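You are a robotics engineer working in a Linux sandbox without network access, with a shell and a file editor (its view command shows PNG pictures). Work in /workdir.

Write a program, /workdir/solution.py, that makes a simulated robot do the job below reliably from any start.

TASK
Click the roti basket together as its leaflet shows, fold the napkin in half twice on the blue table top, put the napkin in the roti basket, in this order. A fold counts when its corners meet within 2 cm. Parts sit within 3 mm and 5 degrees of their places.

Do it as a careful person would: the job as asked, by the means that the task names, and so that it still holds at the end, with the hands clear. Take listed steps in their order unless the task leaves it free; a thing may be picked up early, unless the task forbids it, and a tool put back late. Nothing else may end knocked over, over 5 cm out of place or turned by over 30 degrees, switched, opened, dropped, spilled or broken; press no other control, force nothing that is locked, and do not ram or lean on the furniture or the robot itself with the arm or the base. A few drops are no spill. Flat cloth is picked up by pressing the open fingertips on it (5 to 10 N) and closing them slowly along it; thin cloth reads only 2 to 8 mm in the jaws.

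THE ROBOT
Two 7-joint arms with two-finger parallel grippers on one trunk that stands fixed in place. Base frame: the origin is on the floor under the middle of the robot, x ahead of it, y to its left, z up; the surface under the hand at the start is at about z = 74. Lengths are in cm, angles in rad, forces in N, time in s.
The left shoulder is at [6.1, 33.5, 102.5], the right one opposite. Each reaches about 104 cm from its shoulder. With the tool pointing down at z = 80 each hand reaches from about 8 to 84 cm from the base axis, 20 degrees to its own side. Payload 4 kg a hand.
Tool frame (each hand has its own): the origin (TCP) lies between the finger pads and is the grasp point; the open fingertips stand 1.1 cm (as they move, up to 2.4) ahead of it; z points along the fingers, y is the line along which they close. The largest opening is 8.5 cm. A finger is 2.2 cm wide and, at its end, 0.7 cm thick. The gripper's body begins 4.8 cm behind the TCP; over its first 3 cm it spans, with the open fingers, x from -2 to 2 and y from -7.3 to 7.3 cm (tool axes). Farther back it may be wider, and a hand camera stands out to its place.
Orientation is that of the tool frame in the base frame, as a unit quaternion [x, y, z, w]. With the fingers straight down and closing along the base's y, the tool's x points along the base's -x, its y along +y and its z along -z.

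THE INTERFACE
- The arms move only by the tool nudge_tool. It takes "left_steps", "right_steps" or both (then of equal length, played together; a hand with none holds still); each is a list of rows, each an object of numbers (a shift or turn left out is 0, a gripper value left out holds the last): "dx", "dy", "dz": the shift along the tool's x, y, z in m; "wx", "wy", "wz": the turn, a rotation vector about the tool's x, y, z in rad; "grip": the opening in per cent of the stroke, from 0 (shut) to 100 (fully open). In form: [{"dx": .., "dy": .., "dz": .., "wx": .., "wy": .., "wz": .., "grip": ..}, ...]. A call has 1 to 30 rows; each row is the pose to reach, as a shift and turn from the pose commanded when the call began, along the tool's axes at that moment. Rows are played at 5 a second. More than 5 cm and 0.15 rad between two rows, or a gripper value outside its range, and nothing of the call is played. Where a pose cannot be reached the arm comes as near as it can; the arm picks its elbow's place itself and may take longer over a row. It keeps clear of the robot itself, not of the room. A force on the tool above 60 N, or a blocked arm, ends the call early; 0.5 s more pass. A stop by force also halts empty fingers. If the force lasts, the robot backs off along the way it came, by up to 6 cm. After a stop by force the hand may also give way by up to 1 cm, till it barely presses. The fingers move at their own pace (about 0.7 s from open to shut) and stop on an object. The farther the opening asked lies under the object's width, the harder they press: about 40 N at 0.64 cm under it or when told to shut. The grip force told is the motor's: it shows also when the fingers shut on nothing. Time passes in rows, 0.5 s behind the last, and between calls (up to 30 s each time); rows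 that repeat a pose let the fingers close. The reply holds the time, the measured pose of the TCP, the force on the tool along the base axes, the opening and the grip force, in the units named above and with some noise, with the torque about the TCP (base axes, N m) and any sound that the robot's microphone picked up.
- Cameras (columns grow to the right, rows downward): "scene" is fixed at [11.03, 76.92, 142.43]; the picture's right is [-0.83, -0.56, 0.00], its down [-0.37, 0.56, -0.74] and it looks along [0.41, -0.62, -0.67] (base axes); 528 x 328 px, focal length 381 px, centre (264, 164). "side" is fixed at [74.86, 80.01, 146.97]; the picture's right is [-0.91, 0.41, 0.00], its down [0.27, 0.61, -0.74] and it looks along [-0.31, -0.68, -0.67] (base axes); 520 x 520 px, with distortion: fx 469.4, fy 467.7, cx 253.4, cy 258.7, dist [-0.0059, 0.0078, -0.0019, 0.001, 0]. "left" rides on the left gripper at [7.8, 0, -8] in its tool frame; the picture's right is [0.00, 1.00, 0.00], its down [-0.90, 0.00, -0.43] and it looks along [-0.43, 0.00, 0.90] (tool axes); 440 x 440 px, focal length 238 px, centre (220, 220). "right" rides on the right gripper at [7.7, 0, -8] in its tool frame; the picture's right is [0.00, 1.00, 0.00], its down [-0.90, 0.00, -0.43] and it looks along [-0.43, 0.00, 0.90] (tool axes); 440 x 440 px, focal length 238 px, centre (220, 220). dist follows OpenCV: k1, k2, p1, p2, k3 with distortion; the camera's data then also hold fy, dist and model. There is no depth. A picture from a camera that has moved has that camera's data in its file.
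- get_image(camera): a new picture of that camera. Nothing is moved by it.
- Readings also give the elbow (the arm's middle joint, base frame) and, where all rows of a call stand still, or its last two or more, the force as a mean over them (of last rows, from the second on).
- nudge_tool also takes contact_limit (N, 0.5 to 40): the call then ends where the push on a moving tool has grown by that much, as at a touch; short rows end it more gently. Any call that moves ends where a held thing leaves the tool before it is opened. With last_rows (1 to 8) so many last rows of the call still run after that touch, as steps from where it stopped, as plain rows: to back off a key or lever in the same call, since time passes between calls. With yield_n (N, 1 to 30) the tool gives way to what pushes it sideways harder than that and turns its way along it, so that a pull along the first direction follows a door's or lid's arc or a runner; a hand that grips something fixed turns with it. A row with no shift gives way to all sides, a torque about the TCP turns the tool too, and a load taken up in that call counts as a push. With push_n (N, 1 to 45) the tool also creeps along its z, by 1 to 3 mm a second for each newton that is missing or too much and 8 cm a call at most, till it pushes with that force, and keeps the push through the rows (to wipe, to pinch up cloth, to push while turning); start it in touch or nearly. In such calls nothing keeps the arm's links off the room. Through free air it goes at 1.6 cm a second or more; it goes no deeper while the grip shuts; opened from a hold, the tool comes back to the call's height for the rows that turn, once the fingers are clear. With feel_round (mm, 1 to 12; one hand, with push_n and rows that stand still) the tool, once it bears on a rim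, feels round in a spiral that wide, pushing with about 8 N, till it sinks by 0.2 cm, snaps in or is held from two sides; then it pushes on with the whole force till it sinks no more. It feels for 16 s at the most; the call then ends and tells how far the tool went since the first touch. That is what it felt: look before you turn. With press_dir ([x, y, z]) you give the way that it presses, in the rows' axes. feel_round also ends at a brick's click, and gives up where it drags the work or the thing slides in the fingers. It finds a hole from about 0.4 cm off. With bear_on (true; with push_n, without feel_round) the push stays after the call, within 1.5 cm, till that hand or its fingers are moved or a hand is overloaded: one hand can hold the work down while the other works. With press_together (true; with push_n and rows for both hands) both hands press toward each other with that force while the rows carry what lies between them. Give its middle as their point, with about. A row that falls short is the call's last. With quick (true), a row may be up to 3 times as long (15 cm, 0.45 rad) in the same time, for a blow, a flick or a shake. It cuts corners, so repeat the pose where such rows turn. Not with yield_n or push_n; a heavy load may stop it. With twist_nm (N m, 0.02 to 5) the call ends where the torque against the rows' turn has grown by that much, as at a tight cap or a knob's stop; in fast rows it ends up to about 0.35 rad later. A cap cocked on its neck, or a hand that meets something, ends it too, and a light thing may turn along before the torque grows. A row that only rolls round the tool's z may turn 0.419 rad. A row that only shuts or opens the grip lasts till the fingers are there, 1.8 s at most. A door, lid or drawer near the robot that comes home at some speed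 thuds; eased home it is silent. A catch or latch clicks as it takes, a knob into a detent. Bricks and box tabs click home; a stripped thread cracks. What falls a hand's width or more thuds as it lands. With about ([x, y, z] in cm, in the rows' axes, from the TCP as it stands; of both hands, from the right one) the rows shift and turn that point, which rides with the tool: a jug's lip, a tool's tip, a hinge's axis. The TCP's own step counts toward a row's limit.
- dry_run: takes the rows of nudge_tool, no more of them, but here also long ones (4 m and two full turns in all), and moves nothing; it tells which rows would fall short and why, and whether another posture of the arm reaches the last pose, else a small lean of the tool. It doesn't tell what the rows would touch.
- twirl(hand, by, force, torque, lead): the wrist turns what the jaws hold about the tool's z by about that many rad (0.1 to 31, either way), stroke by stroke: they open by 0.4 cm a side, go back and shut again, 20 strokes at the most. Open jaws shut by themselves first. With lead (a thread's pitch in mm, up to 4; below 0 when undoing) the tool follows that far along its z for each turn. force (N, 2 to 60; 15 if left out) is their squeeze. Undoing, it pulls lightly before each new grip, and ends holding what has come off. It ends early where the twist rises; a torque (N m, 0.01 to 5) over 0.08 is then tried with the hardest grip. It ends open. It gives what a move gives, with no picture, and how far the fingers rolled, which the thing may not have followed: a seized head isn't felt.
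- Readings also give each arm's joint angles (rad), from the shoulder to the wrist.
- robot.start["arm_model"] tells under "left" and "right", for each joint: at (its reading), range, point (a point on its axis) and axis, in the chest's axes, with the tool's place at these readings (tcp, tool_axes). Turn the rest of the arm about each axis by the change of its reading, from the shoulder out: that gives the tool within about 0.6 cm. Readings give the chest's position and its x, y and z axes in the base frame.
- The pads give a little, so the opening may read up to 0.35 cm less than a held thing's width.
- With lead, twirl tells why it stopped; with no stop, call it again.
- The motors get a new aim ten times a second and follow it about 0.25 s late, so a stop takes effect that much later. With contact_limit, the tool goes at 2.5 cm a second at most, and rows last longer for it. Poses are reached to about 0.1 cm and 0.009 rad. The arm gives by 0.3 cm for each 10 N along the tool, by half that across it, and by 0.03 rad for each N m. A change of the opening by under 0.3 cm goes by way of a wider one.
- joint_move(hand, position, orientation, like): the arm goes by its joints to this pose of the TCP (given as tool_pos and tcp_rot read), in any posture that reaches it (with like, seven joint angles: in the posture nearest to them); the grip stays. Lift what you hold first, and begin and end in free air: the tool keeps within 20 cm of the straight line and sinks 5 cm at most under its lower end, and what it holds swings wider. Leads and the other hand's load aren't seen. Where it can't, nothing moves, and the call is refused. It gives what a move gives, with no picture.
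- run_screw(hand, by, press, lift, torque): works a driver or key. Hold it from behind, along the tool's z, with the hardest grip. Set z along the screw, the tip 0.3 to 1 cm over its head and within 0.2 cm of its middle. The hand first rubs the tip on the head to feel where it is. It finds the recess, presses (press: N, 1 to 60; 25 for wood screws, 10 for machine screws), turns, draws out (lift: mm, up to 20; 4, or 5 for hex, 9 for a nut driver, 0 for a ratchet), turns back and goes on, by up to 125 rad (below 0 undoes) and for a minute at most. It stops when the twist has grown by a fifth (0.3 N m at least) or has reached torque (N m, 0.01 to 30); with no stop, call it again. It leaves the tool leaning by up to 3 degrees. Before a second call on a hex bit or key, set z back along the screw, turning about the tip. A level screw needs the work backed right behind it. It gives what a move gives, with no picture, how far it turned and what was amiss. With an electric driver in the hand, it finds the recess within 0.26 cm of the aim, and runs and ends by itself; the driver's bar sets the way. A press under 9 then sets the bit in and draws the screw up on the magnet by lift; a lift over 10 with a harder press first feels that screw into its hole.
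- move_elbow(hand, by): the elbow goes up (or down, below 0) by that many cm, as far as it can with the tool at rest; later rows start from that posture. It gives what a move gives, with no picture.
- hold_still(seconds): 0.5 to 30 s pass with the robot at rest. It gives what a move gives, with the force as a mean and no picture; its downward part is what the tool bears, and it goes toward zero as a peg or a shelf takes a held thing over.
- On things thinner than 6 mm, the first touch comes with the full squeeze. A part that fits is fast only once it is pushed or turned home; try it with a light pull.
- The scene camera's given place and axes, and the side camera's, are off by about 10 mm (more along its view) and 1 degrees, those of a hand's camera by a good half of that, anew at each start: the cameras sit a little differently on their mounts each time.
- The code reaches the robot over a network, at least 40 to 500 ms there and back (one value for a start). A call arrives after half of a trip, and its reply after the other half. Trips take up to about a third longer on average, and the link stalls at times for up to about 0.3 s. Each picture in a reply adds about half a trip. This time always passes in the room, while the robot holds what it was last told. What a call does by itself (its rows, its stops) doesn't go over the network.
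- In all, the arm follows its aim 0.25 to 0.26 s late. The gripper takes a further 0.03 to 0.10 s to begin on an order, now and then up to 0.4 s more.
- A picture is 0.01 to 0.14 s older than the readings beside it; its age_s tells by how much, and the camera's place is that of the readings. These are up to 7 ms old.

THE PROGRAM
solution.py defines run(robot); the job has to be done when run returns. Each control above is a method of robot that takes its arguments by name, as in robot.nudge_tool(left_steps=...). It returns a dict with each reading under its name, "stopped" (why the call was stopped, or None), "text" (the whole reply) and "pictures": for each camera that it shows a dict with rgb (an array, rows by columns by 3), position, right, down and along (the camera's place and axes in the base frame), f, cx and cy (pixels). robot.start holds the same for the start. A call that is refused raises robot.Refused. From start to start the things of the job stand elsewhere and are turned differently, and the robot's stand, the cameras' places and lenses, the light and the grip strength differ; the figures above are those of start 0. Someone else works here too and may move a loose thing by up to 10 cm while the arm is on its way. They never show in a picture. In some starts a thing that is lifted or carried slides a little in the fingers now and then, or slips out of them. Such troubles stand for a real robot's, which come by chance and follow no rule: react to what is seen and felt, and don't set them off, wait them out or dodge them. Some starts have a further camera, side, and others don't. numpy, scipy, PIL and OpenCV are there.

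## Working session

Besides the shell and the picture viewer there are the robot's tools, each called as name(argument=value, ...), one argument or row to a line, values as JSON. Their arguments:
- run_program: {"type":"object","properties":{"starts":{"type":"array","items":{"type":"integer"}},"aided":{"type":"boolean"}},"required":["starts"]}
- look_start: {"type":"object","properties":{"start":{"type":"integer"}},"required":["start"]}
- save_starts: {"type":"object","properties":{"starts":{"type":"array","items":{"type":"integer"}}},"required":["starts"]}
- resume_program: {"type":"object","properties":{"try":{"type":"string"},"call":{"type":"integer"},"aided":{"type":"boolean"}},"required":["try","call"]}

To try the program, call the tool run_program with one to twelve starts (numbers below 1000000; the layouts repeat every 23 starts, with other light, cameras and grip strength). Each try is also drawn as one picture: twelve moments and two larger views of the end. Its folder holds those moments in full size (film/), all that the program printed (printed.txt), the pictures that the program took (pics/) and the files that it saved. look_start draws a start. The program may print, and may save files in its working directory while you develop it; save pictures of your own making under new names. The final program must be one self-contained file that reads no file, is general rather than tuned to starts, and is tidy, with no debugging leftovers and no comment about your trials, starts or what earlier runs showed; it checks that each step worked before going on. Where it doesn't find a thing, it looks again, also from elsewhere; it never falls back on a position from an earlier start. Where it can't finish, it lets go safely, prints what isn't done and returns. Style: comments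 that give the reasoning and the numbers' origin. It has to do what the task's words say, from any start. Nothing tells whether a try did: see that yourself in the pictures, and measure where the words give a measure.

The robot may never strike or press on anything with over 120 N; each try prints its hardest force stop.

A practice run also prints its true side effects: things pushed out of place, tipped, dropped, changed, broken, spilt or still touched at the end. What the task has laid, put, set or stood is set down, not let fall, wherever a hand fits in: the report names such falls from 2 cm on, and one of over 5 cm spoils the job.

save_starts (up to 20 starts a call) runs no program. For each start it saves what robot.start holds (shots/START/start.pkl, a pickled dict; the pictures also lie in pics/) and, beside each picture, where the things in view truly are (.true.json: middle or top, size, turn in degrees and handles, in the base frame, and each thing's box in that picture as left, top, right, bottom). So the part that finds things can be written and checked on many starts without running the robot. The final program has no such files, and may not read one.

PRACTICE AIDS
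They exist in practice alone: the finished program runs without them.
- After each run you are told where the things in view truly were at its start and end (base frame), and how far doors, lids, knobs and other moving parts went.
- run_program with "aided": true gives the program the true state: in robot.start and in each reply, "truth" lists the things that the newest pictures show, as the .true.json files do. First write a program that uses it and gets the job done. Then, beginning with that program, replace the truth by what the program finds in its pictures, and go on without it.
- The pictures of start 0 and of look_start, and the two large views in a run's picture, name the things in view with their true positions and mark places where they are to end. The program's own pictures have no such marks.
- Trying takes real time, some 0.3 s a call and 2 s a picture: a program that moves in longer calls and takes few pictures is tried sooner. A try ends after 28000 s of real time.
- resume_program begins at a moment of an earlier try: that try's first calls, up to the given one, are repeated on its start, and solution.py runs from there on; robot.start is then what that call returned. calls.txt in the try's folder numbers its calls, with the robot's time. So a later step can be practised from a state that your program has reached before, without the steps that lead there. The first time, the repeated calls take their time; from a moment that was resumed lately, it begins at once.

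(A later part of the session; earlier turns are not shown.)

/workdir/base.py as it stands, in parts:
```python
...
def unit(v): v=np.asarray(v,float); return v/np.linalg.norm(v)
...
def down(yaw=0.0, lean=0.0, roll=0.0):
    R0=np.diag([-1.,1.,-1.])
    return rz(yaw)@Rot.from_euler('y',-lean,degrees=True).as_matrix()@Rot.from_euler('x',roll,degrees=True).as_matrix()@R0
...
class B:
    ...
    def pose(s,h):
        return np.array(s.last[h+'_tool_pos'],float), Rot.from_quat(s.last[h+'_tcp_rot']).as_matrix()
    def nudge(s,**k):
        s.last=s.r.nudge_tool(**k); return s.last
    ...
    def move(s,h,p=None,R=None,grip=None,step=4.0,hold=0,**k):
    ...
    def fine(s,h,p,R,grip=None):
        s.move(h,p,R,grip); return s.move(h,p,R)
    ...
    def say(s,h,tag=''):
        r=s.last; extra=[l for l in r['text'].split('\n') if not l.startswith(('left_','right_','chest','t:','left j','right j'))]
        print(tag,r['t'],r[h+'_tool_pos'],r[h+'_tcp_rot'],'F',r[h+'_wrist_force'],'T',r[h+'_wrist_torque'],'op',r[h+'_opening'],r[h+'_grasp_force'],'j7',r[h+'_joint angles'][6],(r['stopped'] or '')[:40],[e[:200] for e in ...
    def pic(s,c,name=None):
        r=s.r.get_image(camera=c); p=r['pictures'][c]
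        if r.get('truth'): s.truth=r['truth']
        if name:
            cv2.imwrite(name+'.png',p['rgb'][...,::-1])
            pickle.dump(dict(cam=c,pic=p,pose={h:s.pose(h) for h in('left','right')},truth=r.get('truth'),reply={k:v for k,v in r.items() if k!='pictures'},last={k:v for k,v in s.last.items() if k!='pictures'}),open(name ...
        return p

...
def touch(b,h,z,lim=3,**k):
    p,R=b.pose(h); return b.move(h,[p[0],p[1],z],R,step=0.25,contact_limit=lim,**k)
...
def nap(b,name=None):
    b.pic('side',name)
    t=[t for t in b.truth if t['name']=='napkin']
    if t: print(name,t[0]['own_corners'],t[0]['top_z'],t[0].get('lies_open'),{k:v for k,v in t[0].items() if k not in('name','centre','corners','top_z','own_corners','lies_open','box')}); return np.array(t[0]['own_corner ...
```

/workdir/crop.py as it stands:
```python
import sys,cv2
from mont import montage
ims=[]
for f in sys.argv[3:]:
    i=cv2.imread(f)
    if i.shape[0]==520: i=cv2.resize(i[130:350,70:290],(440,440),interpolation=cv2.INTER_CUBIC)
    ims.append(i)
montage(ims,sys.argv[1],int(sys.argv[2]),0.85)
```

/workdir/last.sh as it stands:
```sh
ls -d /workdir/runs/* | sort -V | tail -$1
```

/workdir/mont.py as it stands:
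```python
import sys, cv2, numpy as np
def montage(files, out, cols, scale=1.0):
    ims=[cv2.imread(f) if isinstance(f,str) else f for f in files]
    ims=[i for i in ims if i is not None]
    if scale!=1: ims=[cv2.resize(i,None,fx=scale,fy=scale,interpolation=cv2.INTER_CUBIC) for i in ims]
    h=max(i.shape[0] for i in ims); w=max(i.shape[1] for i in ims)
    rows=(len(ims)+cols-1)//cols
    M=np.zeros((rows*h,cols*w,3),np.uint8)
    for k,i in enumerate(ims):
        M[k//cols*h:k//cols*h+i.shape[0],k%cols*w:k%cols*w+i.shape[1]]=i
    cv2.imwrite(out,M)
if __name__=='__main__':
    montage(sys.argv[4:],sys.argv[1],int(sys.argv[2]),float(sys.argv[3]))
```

```bash
cd /workdir; F=""; for d in $(sh last.sh 4); do grep -v "^dry" $d/printed.txt | cut -c1-160; F="$F $d/n_l1.png $d/n_l2.png $d/n_l3.png $d/n_l4.png $d/n_l5.png"; done; python3 mont.py v/m.png 5 0.8 $F
```

```text
/workdir/runs/012_start0 1797962539.848284 []
variant 1 3.0 1.9 45
None [[41.2, 12.2, 74.1], [42.6, -18.0, 74.1], [73.0, -17.3, 74.2], [71.6, 13.0, 74.1]] 74.2 1.0 {}
 40.4 [69.75, 11.28, 76.51] [0.708, 0.706, 0.001, 0.002] F [0.2, -0.9, 6.4] T [-0.04, 0.0, -0.02] op 0.0 32.7 j7 -1.663  []
 40.4 [71.34, -15.54, 76.52] [0.708, -0.706, 0.001, -0.002] F [-1.6, -0.9, 7.7] T [0.02, 0.05, 0.0] op 0.18 24.5 j7 -1.761  []
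None [[42.9, 12.2, 74.1], [44.1, -18.0, 74.1], [71.4, -16.9, 74.1], [72.6, 12.4, 74.1]] 75.0 0.99 {}
 47.3 [54.45, 11.05, 86.52] [0.694, 0.693, 0.138, 0.138] F [-0.8, 0.3, 0.0] T [0.02, -0.01, 0.0] op 0.0 32.5 j7 -1.676  []
[[[43.9, 12.5, 74.1], [42.7, -17.8, 74.1], [56.7, -17.4, 84.3], [71.1, 2.4, 74.1]]]
 52.4 [42.22, 10.7, 80.92] [0.663, 0.662, 0.248, 0.245] F [0.0, 1.3, -0.2] T [0.0, -0.03, -0.02] op 0.0 32.2 j7 -1.955  ['right hand out of reach, approached as
[[[44.2, 12.3, 74.1], [41.5, -17.9, 74.1], [45.6, -17.7, 79.4], [67.1, -1.8, 74.1]]]
None [[44.2, 12.3, 74.1], [41.5, -17.9, 74.1], [44.2, -18.4, 74.4], [67.1, -1.8, 74.1]] 76.4 0.61 {}
ERR 26.892749952357043 2.762245463386631
/workdir/runs/012_start23 1797962539.3100555 []
variant 0 4.0 0.5 45
None [[41.2, 12.2, 74.1], [42.6, -18.0, 74.1], [73.0, -17.3, 74.2], [71.6, 13.0, 74.1]] 74.2 1.0 {}
 38.4 [71.12, 11.32, 76.5] [0.706, 0.708, 0.001, 0.002] F [-1.3, -0.5, 7.6] T [-0.03, 0.05, 0.01] op 0.0 13.4 j7 -1.641  []
 38.4 [72.65, -15.74, 76.52] [-0.706, 0.708, -0.001, 0.004] F [-0.6, 0.8, 6.8] T [0.03, 0.04, -0.01] op 0.0 1.9 j7 -1.822  []
None [[43.4, 12.6, 74.1], [44.2, -17.6, 74.1], [74.2, -16.9, 74.0], [71.8, 12.5, 74.0]] 74.2 1.0 {}
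 40.0 [69.99, 11.39, 78.01] [0.706, 0.708, 0.009, 0.012] F [0.1, 0.8, 0.7] T [0.07, 0.05, 0.01] op 0.0 13.0 j7 -1.609 stopped in row 3 (right hand): the held  [
[[[43.4, 12.6, 74.1], [44.2, -17.6, 74.1], [74.3, -17.1, 74.2], [73.2, 12.4, 74.1]]]
Traceback (most recent call last):
  File "solution.py", line 109, in run
    both(b,[pt('left',f) for f in fs],[pt('right',f) for f in fs]); b.pic('left',f'n_l{k+2}'); b.say('left'); print([t['own_corners'] for t in b.truth if t['nam
    ~~~~^^^^^^^^^^^^^^^^^^^^^^^^^^^^^^^^^^^^^^^^^^^^^^^^^^^^^^^^^^
  File "solution.py", line 78, in both
    b.nudge(left_steps=b.rows('left',PL[:n],gl),right_steps=b.rows('right',PR[:n],gr),**k); PL=PL[n:]; PR=PR[n:]
    ~~~~~~~^^^^^^^^^^^^^^^^^^^^^^^^^^^^^^^^^^^^^^^^^^^^^^^^^^^^^^^^^^^^^^^^^^^^^^^^^^^^^^^
  File "solution.py", line 21, in nudge
    s.last=s.r.nudge_tool(**k); return s.last
           ~~~~~~~~~~~~~~^^^^^
Refused: row 1 steps farther than a row can; nothing moved
/workdir/runs/012_start46 1797962541.2819514 []
variant 3 3.0 1.5 60
None [[41.2, 12.2, 74.1], [42.6, -18.0, 74.1], [73.0, -17.3, 74.2], [71.6, 13.0, 74.1]] 74.2 1.0 {}
 33.7 [70.2, 11.33, 76.53] [0.707, 0.707, 0.002, 0.003] F [-2.0, 0.2, 6.7] T [0.01, 0.08, 0.05] op 0.2 39.8 j7 -1.611  []
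 33.7 [71.49, -15.64, 76.54] [0.708, -0.706, -0.001, -0.002] F [-0.5, 0.3, 6.2] T [0.0, 0.05, -0.02] op 0.21 39.7 j7 -1.618  []
None [[42.8, 12.0, 74.1], [44.3, -18.3, 74.1], [71.5, -17.3, 74.1], [70.2, 12.5, 74.0]] 75.5 0.96 {}
 39.0 [54.39, 11.15, 86.69] [0.685, 0.682, 0.181, 0.182] F [-0.1, -0.9, 0.7] T [-0.02, 0.01, 0.02] op 0.2 39.6 j7 -1.478  []
[[[42.5, 12.0, 74.1], [44.5, -18.3, 74.1], [57.0, -17.8, 84.5], [55.6, 12.3, 84.6]]]
 42.8 [44.7, 10.69, 82.92] [0.642, 0.644, 0.295, 0.293] F [-0.6, -0.4, 0.3] T [0.03, 0.01, 0.02] op 0.2 39.7 j7 -1.826  ['right hand out of reach, approached as
[[[42.5, 12.0, 74.1], [44.5, -18.3, 74.1], [48.4, -18.0, 81.9], [46.6, 11.8, 81.4]]]
None [[42.5, 12.0, 74.1], [44.5, -18.3, 74.1], [49.5, -17.3, 74.3], [48.2, 10.6, 74.3]] 75.7 0.45 {}
ERR 5.872818744010412 5.10294032886923
/workdir/runs/012_start69 1797962540.965664 []
variant 2 2.0 1.3 45
None [[41.2, 12.2, 74.1], [42.6, -18.0, 74.1], [73.0, -17.3, 74.2], [71.6, 13.0, 74.1]] 74.2 1.0 {}
 41.9 [70.37, 11.41, 76.53] [0.709, 0.705, -0.002, 0.004] F [-0.9, 0.4, 6.4] T [0.0, 0.01, 0.03] op 0.15 0.0 j7 -1.604  []
 41.9 [72.0, -15.41, 76.52] [0.708, -0.706, 0.002, -0.005] F [0.0, 0.9, 8.4] T [0.0, 0.03, 0.0] op 0.16 0.0 j7 -2.234  []
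None [[42.1, 12.1, 74.1], [43.6, -18.1, 74.1], [73.8, -16.9, 74.0], [72.1, 12.8, 74.1]] 74.5 1.0 {}
 46.8 [54.79, 11.02, 86.94] [0.694, 0.693, 0.138, 0.137] F [0.5, -1.2, -1.1] T [0.05, 0.01, -0.01] op 0.01 25.7 j7 -1.524  []
[[[42.1, 12.1, 74.1], [43.6, -18.1, 74.1], [73.7, -16.9, 74.2], [72.1, 12.9, 74.1]]]
 48.6 [51.39, 10.76, 86.75] [0.687, 0.688, 0.168, 0.166] F [0.1, -0.4, -0.3] T [0.05, 0.01, 0.03] op 0.01 25.5 j7 -1.555  ['right hand out of reach, approached 
[[[42.1, 12.1, 74.1], [43.6, -18.1, 74.1], [73.7, -16.9, 74.2], [72.1, 12.9, 74.1]]]
None [[42.1, 12.1, 74.1], [43.6, -18.1, 74.1], [73.7, -16.9, 74.2], [72.1, 12.9, 74.1]] 74.2 1.0 {}
ERR 30.0106647710443 30.1240767493379[ WARN:0@0.048] global loadsave.cpp:275 findDecoder imread_('/workdir/runs/012_start23/n_l3.png'): can't open/read file: check file path/integrity
[ WARN:0@0.049] global loadsave.cpp:275 findDecoder imread_('/workdir/runs/012_start23/n_l4.png'): can't open/read file: check file path/integrity
[ WARN:0@0.049] global loadsave.cpp:275 findDecoder imread_('/workdir/runs/012_start23/n_l5.png'): can't open/read file: check file path/integrity
```

View /workdir/v/m.png

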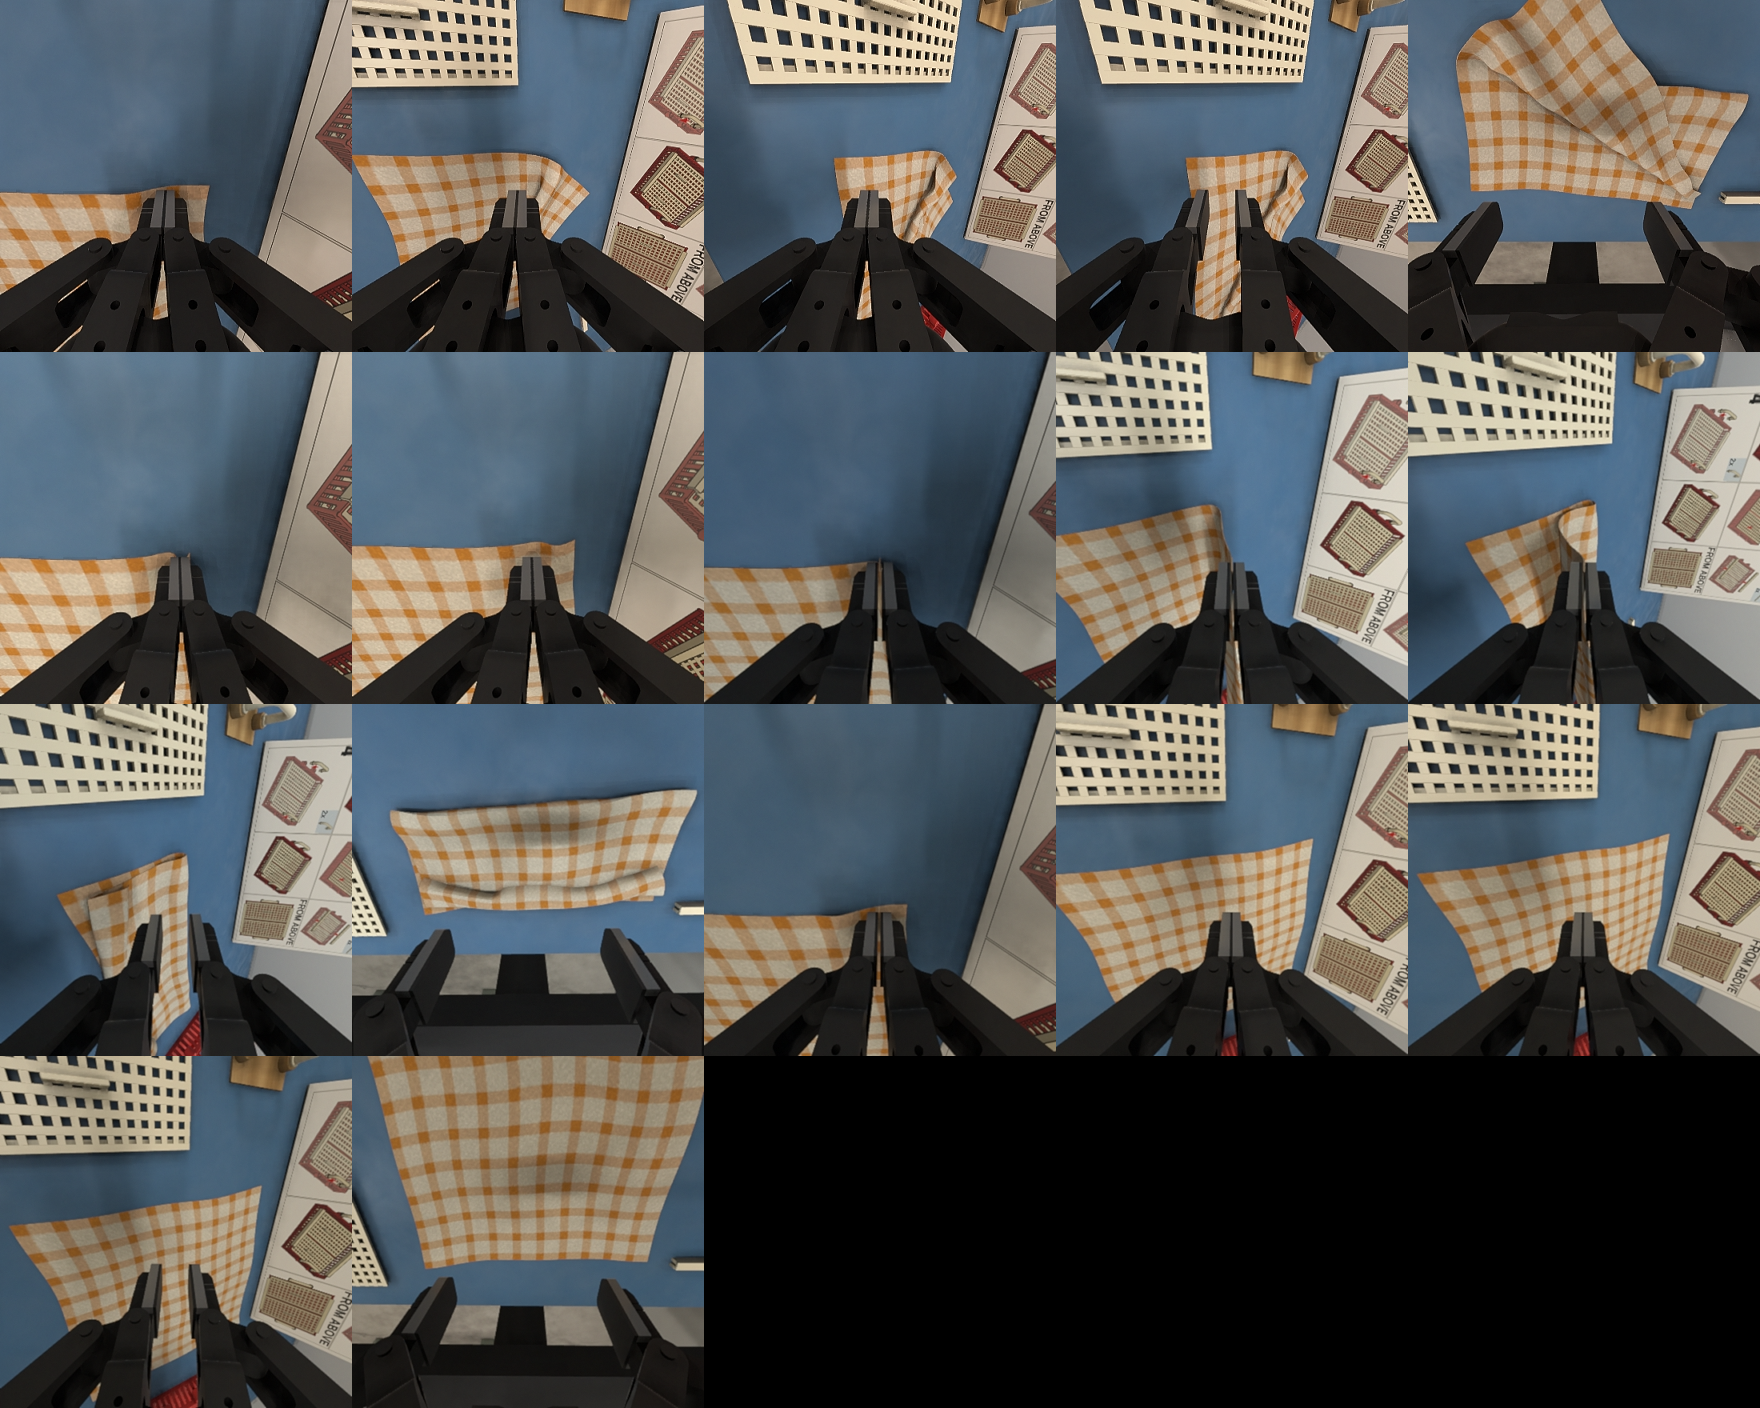

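```bash
cd /workdir
cat >> base.py <<'E'
import os,sys
def variant():
    sys.stdout=open('log.txt','w',buffering=1)
    return int(os.getcwd().split('start')[-1])//23
def multi(b,P,g=None,**k):
    n=len(next(iter(P.values()))); i=0
    while i<n:
        b.nudge(**{h+'_steps':b.rows(h,P[h][i:i+30],g) for h in P},**k); i+=30
        if b.last['stopped']: print('STOP',b.last['stopped']); break
def pinch(b,spots,W,F=7,n=10):
    g=W/0.0853
    for h,(p,R) in spots.items():
        b.move(h,[*p[:2],86],R,grip=g); b.fine(h,[*p[:2],77.3],R); touch(b,h,74.5)
    b.nudge(**{h+'_steps':[{}]*5 for h in spots},push_n=F)
    rows=[{}]*2+[{'grip':x} for x in np.linspace(g,0,n)]+[{'grip':0}]*3
    b.nudge(**{h+'_steps':rows for h in spots},push_n=F)
    for h in spots: b.say(h,'pinched')
def errs(c): return np.round([np.linalg.norm(c[i,:2]-c[j,:2]) for i,j in((0,3),(1,2),(0,1),(2,3))],1)
E
cat > e8.py <<'E'
def run(robot):
    k=variant(); b=B(robot)
    W,F,W2,F2=[(4.5,7,5,8),(5.5,7,6.5,8),(4.5,7,6,15),(6.5,7,8,10)][k%4]; print('variant',k,W,F,W2,F2)
    A,Bc,C,D=nap(b)
    ml,mr=(A+D)/2,(Bc+C)/2; u=unit(mr-ml); yaw=np.degrees(np.arctan2(u[1],u[0]))
    S={'left':(ml+3*u,down(yaw)),'right':(mr-3*u,down(yaw+180))}
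    pinch(b,S,W,F); b.pic('left','n1'); nap(b)
    def lay(S,d,shift,H=18.0,run=22.0):
        multi(b,{h:[(np.array([*p[:2],76.5])+np.array([*(shift*f),H*f]),R) for f in np.linspace(0.03,1,20)] for h,(p,R) in S.items()})
        nap(b,f'up{len(S)}')
        multi(b,{h:[(np.array([*p[:2],76.5])+np.array([*(shift+d*run*f),H+(0.6-H)*f]),R) for f in np.linspace(0.03,1,28)] for h,(p,R) in S.items()})
        nap(b,f'dn{len(S)}')
        E={h:b.pose(h) for h in S}
        multi(b,{h:[E[h]]*3 for h in S},g=25)
        multi(b,{h:[(E[h][0]+np.array([*(d*4*f),2.5*f]),E[h][1]) for f in np.linspace(0.1,1,8)] for h in S})
        multi(b,{h:[(E[h][0]+np.array([*(d*4),2.5+8*f]),E[h][1]) for f in np.linspace(0.3,1,3)] for h in S})
    lay(S,np.array([-1.,0]),np.array([9.,0]))
    b.move('right',[45,-35,95],down(90)); b.move('left',[52,-3,88],down(180),grip=100); b.pic('left','f1'); c=nap(b); print('ERR1',errs(c))
    b.move('left',[45,30,95],down(180))
    m=c.mean(0); u=unit((c[1]+c[2]-c[0]-c[3])*[1,1,0]); v=np.array([-u[1],u[0],0]); yaw=np.degrees(np.arctan2(v[1],v[0]))
    S={'right':(m-7.0*v,down(yaw+180))}
    pinch(b,S,W2,F2); b.pic('right','n2')
    lay(S,u[:2],-u[:2]*15)
    b.move('right',[52,-3,88],down(180),grip=100); b.pic('right','f2'); c=nap(b); print('ERR2',errs(c))
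E
cat base.py e8.py > solution.py
```

```text
(no output)
```

run_program(
  starts=[0,23,46,69],
  aided=true,
)

```text
start 0: the program ran to its end; ended at 109 s after 50 calls; force stops 0; side effects: none; picture: runs/013_start0/film.png
truly, at the start (base frame, cm): roti basket middle [57.6, -37.9, 76.2], turned -93.0 degrees; steam grid middle [49.2, 22.5, 74.8], turned 91.0 degrees; steam grid middle [48.7, 42.1, 74.8], turned 159.0 degrees; basket handle middle [68.0, 33.8, 77.2], turned -90.0 degrees; rim trim middle [43.7, -29.8, 74.6], turned -89.0 degrees; basket handle middle [68.0, 26.8, 77.2], turned -90.0 degrees; rim trim middle [74.8, -32.1, 74.6], turned -77.0 degrees; napkin middle [57.6, -2.8, 74.0], its own corners [[41.2, 12.2, 74.1], [42.6, -18.0, 74.1], [73.0, -17.3, 74.2], [71.6, 13.0, 74.1]], 100% lying open; blue table top top [70.0, -6.7, 74.0], turned -90.0 degrees; roti basket top [57.6, -37.9, 75.2], turned -93.0 degrees; roti basket leaflet middle [86.2, 4.4, 87.3], turned -90.0 degrees
truly, at the end (base frame, cm): roti basket middle [57.6, -37.9, 76.2], turned -93.0 degrees; steam grid middle [49.2, 22.5, 74.8], turned 91.0 degrees; steam grid middle [48.7, 42.1, 74.8], turned 159.0 degrees; basket handle middle [68.0, 33.8, 77.2], turned -90.0 degrees; rim trim middle [43.7, -29.8, 74.6], turned -89.0 degrees; basket handle middle [68.0, 26.8, 77.2], turned -90.0 degrees; rim trim middle [74.8, -32.1, 74.6], turned -77.0 degrees; napkin middle [49.7, -1.7, 74.8], its own corners [[52.4, 12.3, 74.1], [45.2, 0.6, 74.0], [57.2, 2.0, 74.1], [57.4, 1.6, 74.2]], 34% lying open; blue table top top [70.0, -6.7, 74.0], turned -90.0 degrees; roti basket top [57.6, -37.9, 75.2], turned -93.0 degrees; roti basket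 leaflet middle [86.2, 4.4, 87.3], turned -90.0 degrees

start 23: the program ran to its end; ended at 100 s after 50 calls; force stops 0; side effects: none; picture: runs/013_start23/film.png
truly, at the start (base frame, cm): roti basket middle [57.6, -37.9, 76.2], turned -93.0 degrees; steam grid middle [49.2, 22.5, 74.8], turned 91.0 degrees; steam grid middle [48.7, 42.1, 74.8], turned 159.0 degrees; basket handle middle [68.0, 33.8, 77.2], turned -90.0 degrees; rim trim middle [43.7, -29.8, 74.6], turned -89.0 degrees; basket handle middle [68.0, 26.8, 77.2], turned -90.0 degrees; rim trim middle [74.8, -32.1, 74.6], turned -77.0 degrees; napkin middle [57.6, -2.8, 74.0], its own corners [[41.2, 12.2, 74.1], [42.6, -18.0, 74.1], [73.0, -17.3, 74.2], [71.6, 13.0, 74.1]], 100% lying open; blue table top top [70.0, -6.7, 74.0], turned -90.0 degrees; roti basket top [57.6, -37.9, 75.2], turned -93.0 degrees; roti basket leaflet middle [86.2, 4.4, 87.3], turned -90.0 degrees
truly, at the end (base frame, cm): roti basket middle [57.6, -37.9, 76.2], turned -93.0 degrees; steam grid middle [49.2, 22.5, 74.8], turned 91.0 degrees; steam grid middle [48.7, 42.1, 74.8], turned 159.0 degrees; basket handle middle [68.0, 33.8, 77.2], turned -90.0 degrees; rim trim middle [43.7, -29.8, 74.6], turned -89.0 degrees; basket handle middle [68.0, 26.8, 77.2], turned -90.0 degrees; rim trim middle [74.8, -32.1, 74.6], turned -77.0 degrees; napkin middle [49.7, -4.2, 74.6], its own corners [[55.4, 6.3, 74.1], [56.2, 2.3, 74.2], [54.7, 3.3, 74.1], [58.4, 1.5, 74.1]], 31% lying open; blue table top top [70.0, -6.7, 74.0], turned -90.0 degrees; roti basket top [57.6, -37.9, 75.2], turned -93.0 degrees; roti basket leaflet middle [86.2, 4.4, 87.3], turned -90.0 degrees

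start 46: the program ran to its end; ended at 93 s after 48 calls; force stops 0; side effects: none; picture: runs/013_start46/film.png
truly, at the start (base frame, cm): roti basket middle [57.6, -37.9, 76.2], turned -93.0 degrees; steam grid middle [49.2, 22.5, 74.8], turned 91.0 degrees; steam grid middle [48.7, 42.1, 74.8], turned 159.0 degrees; basket handle middle [68.0, 33.8, 77.2], turned -90.0 degrees; rim trim middle [43.7, -29.8, 74.6], turned -89.0 degrees; basket handle middle [68.0, 26.8, 77.2], turned -90.0 degrees; rim trim middle [74.8, -32.1, 74.6], turned -77.0 degrees; napkin middle [57.6, -2.8, 74.0], its own corners [[41.2, 12.2, 74.1], [42.6, -18.0, 74.1], [73.0, -17.3, 74.2], [71.6, 13.0, 74.1]], 100% lying open; blue table top top [70.0, -6.7, 74.0], turned -90.0 degrees; roti basket top [57.6, -37.9, 75.2], turned -93.0 degrees
truly, at the end (base frame, cm): roti basket middle [57.6, -37.9, 76.2], turned -93.0 degrees; steam grid middle [49.2, 22.5, 74.8], turned 91.0 degrees; steam grid middle [48.7, 42.1, 74.8], turned 159.0 degrees; basket handle middle [68.0, 33.8, 77.2], turned -90.0 degrees; rim trim middle [43.7, -29.8, 74.6], turned -89.0 degrees; basket handle middle [68.0, 26.8, 77.2], turned -90.0 degrees; rim trim middle [74.8, -32.1, 74.6], turned -77.0 degrees; napkin middle [48.6, -0.5, 75.1], its own corners [[52.9, 10.0, 74.1], [42.6, 1.0, 74.1], [54.9, 4.6, 74.1], [56.8, 3.4, 74.5]], 36% lying open; blue table top top [70.0, -6.7, 74.0], turned -90.0 degrees; roti basket top [57.6, -37.9, 75.2], turned -93.0 degrees; roti basket leaflet middle [86.2, 4.4, 87.3], turned -90.0 degrees

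start 69: the program crashed; ended at 81 s after 46 calls; force stops 0; side effects: roti cloth is still touched; picture: runs/013_start69/film.png
truly, at the start (base frame, cm): roti basket middle [57.6, -37.9, 76.2], turned -93.0 degrees; steam grid middle [49.2, 22.5, 74.8], turned 91.0 degrees; steam grid middle [48.7, 42.1, 74.8], turned 159.0 degrees; basket handle middle [68.0, 33.8, 77.2], turned -90.0 degrees; rim trim middle [43.7, -29.8, 74.6], turned -89.0 degrees; basket handle middle [68.0, 26.8, 77.2], turned -90.0 degrees; rim trim middle [74.8, -32.1, 74.6], turned -77.0 degrees; napkin middle [57.6, -2.8, 74.0], its own corners [[41.2, 12.2, 74.1], [42.6, -18.0, 74.1], [73.0, -17.3, 74.2], [71.6, 13.0, 74.1]], 100% lying open; blue table top top [70.0, -6.7, 74.0], turned -90.0 degrees; roti basket top [57.6, -37.9, 75.2], turned -93.0 degrees; roti basket leaflet middle [86.2, 4.4, 87.3], turned -90.0 degrees
truly, at the end (base frame, cm): roti basket middle [57.6, -37.9, 76.2], turned -93.0 degrees; steam grid middle [49.2, 22.5, 74.8], turned 91.0 degrees; steam grid middle [48.7, 42.1, 74.8], turned 159.0 degrees; basket handle middle [68.0, 33.8, 77.2], turned -90.0 degrees; rim trim middle [43.7, -29.8, 74.6], turned -89.0 degrees; basket handle middle [68.0, 26.8, 77.2], turned -90.0 degrees; rim trim middle [74.8, -32.1, 74.6], turned -77.0 degrees; napkin middle [48.0, -3.1, 74.5], its own corners [[55.6, 9.0, 74.1], [54.8, -14.0, 74.1], [54.0, -15.1, 74.3], [56.0, 7.5, 74.2]], 38% lying open; blue table top top [70.0, -6.7, 74.0], turned -90.0 degrees; roti basket top [57.6, -37.9, 75.2], turned -93.0 degrees; roti basket leaflet middle [86.2, 4.4, 87.3], turned -90.0 degrees
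Traceback (most recent call last):
  File "solution.py", line 123, in run
    lay(S,u[:2],-u[:2]*15)
    ~~~^^^^^^^^^^^^^^^^^^^
  File "solution.py", line 111, in lay
    multi(b,{h:[(np.array([*p[:2],76.5])+np.array([*(shift+d*run*f),H+(0.6-H)*f]),R) for f in np.linspace(0.03,1,28)] for h,(p,R) in S.items()})
    ~~~~~^^^^^^^^^^^^^^^^^^^^^^^^^^^^^^^^^^^^^^^^^^^^^^^^^^^^^^^^^^^^^^^^^^^^^^^^^^^^^^^^^^^^^^^^^^^^^^^^^^^^^^^^^^^^^^^^^^^^^^^^^^^^^^^^^^^^^^^
  File "solution.py", line 90, in multi
    b.nudge(**{h+'_steps':b.rows(h,P[h][i:i+30],g) for h in P},**k); i+=30
    ~~~~~~~^^^^^^^^^^^^^^^^^^^^^^^^^^^^^^^^^^^^^^^^^^^^^^^^^^^^^^^^
  File "solution.py", line 21, in nudge
    s.last=s.r.nudge_tool(**k); return s.last
           ~~~~~~~~~~~~~~^^^^^
Refused: row 1 steps farther than a row can; nothing moved
```

```bash
cd /workdir; F=""; for d in $(sh last.sh 4); do grep -v "^dry" $d/log.txt | cut -c1-130 | sed 's/\] \[.*op/] op/'; F="$F $d/up2.png $d/f1.png $d/up1.png $d/f2.png"; done; python3 crop.py v/m.png 4 $F
```

```text
variant 0 4.5 7 5 8
None [[41.2, 12.2, 74.1], [42.6, -18.0, 74.1], [73.0, -17.3, 74.2], [71.6, 13.0, 74.1]] 74.2 1.0 {}
pinched 40.2 [56.61, 9.47, 76.52] op 0.21 39.7 j7 -1.634  []
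pinched 40.2 [57.67, -14.66, 76.52] op 0.31 4.7 j7 -1.745  
None [[43.1, 12.2, 74.1], [44.8, -18.1, 74.1], [71.3, -17.2, 74.2], [69.5, 12.9, 74.1]] 75.5 0.9 {}
up2 [[64.6, 13.0, 78.0], [66.0, -17.2, 78.0], [67.4, -17.2, 78.1], [66.6, 12.1, 78.4]] 93.0 0.09 {}
dn2 [[56.9, 13.3, 74.1], [57.8, -17.0, 74.1], [58.4, -17.2, 74.3], [56.5, 13.0, 74.2]] 76.2 0.51 {}
None [[56.9, 13.3, 74.1], [57.8, -17.0, 74.1], [58.3, -17.1, 74.3], [56.5, 13.0, 74.2]] 75.6 0.53 {}
ERR1 [ 0.5  0.5 30.3 30.2]
pinched 87.2 [50.46, -2.17, 76.57] op 0.99 36.9 j7 -0.675  []
up1 [[54.4, 14.4, 74.1], [45.3, 3.4, 74.1], [55.5, 11.4, 77.9], [54.1, 15.6, 78.4]] 93.5 0.14 {}
dn1 [[52.1, 13.6, 74.1], [45.4, 1.4, 74.0], [57.1, 2.7, 74.1], [57.1, 3.4, 74.2]] 77.9 0.32 {}
None [[52.4, 12.3, 74.1], [45.2, 0.6, 74.0], [57.2, 2.0, 74.1], [57.4, 1.6, 74.2]] 77.9 0.34 {}
ERR2 [11.8 12.1 13.7  0.4]
variant 1 5.5 7 6.5 8
None [[41.2, 12.2, 74.1], [42.6, -18.0, 74.1], [73.0, -17.3, 74.2], [71.6, 13.0, 74.1]] 74.2 1.0 {}
pinched 35.8 [56.58, 9.35, 76.52] op 0.21 40.2 j7 -1.548  []
pinched 35.8 [57.85, -14.39, 76.54] op 0.57 7.2 j7 -1.855 
None [[44.1, 12.6, 74.1], [45.0, -17.7, 74.1], [70.0, -18.3, 74.2], [70.8, 12.0, 74.1]] 76.1 0.88 {}
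up2 [[64.5, 14.8, 79.6], [65.8, -15.3, 76.5], [66.9, -18.9, 79.6], [66.3, 10.8, 76.7]] 92.8 0.09 {}
dn2 [[54.8, 15.1, 74.1], [58.4, -14.9, 74.1], [56.2, -18.6, 74.2], [58.4, 11.4, 74.1]] 76.3 0.54 {}
None [[54.8, 15.1, 74.1], [58.6, -14.9, 74.1], [56.3, -18.7, 74.2], [58.4, 11.4, 74.1]] 75.5 0.56 {}
ERR1 [ 5.2  4.4 30.2 30.2]
pinched 80.5 [50.23, -1.92, 76.57] op 0.38 4.8 j7 -0.805  []
up1 [[54.2, 14.0, 75.6], [55.4, 13.6, 79.2], [54.0, 12.4, 77.4], [56.0, 14.6, 80.1]] 94.4 0.1 {}
dn1 [[55.4, 6.4, 74.1], [56.2, 2.3, 74.2], [54.7, 3.3, 74.1], [58.2, 1.7, 74.1]] 78.0 0.29 {}
None [[55.4, 6.3, 74.1], [56.2, 2.3, 74.2], [54.7, 3.3, 74.1], [58.4, 1.5, 74.1]] 77.5 0.31 {}
ERR2 [5.7 1.8 4.1 4.1]
variant 2 4.5 7 6 15
None [[41.2, 12.2, 74.1], [42.6, -18.0, 74.1], [73.0, -17.3, 74.2], [71.6, 13.0, 74.1]] 74.2 1.0 {}
pinched 31.8 [56.69, 9.45, 76.52] op 0.2 21.7 j7 -1.564  []
pinched 31.8 [57.78, -14.66, 76.53] op 0.15 40.0 j7 -1.51
None [[43.1, 12.2, 74.1], [44.8, -18.0, 74.1], [71.3, -17.2, 74.2], [69.6, 12.9, 74.1]] 75.5 0.91 {}
up2 [[65.0, 12.8, 77.9], [66.3, -17.4, 78.0], [67.5, -17.3, 78.1], [66.6, 11.9, 78.4]] 93.0 0.08 {}
dn2 [[56.6, 13.6, 74.1], [58.1, -16.6, 74.1], [58.4, -16.9, 74.3], [56.1, 13.2, 74.3]] 76.1 0.5 {}
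None [[56.6, 13.7, 74.1], [58.2, -16.6, 74.1], [58.4, -16.9, 74.3], [56.1, 13.2, 74.3]] 75.6 0.53 {}
ERR1 [ 0.7  0.4 30.3 30.2]
pinched 73.7 [50.58, -1.94, 76.57] op 0.98 38.5 j7 -0.431  
up1 [[54.5, 12.8, 74.1], [43.8, 3.4, 74.1], [54.9, 11.5, 77.5], [52.4, 15.6, 77.9]] 93.0 0.15 {}
dn1 [[52.9, 10.0, 74.1], [42.6, 1.0, 74.1], [54.9, 4.5, 74.1], [56.7, 3.3, 74.8]] 77.9 0.32 {}
None [[52.9, 10.0, 74.1], [42.6, 1.0, 74.1], [54.9, 4.6, 74.1], [56.8, 3.4, 74.5]] 77.8 0.36 {}
ERR2 [ 7.7 12.8 13.7  2.2]
variant 3 6.5 7 8 10
None [[41.2, 12.2, 74.1], [42.6, -18.0, 74.1], [73.0, -17.3, 74.2], [71.6, 13.0, 74.1]] 74.2 1.0 {}
pinched 32.4 [56.63, 9.54, 76.54] op 0.25 22.0 j7 -1.525  []
pinched 32.4 [57.65, -14.55, 76.52] op 0.24 31.6 j7 -2.42
None [[44.3, 12.3, 74.1], [46.1, -18.0, 74.1], [69.8, -17.1, 75.3], [67.8, 12.8, 74.1]] 76.0 0.81 {}
up2 [[65.0, 12.9, 79.6], [66.4, -17.1, 79.6], [76.0, -11.8, 87.0], [65.5, 10.9, 79.6]] 93.2 0.16 {}
dn2 [[54.7, 13.2, 74.1], [55.6, -17.0, 74.1], [56.5, -17.6, 74.2], [54.8, 12.5, 74.2]] 76.4 0.45 {}
None [[55.1, 12.8, 74.1], [54.2, -17.5, 74.1], [53.8, -18.8, 74.3], [55.7, 11.4, 74.2]] 75.5 0.52 {}
ERR1 [ 1.5  1.4 30.3 30.3]
pinched 79.3 [48.04, -3.37, 76.57] op 0.86 3.6 j7 -1.663  
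up1 [[55.6, 9.0, 74.1], [54.8, -14.0, 74.1], [54.0, -15.1, 74.3], [56.0, 7.5, 74.2]] 78.1 0.38 {}[ WARN:0@0.136] global loadsave.cpp:275 findDecoder imread_('/workdir/runs/013_start69/f2.png'): can't open/read file: check file path/integrity
Traceback (most recent call last):
  File "/workdir/crop.py", line 6, in <module>
    if i.shape[0]==520: i=cv2.resize(i[130:350,70:290],(440,440),interpolation=cv2.INTER_CUBIC)
       ^^^^^^^
AttributeError: 'NoneType' object has no attribute 'shape'
```

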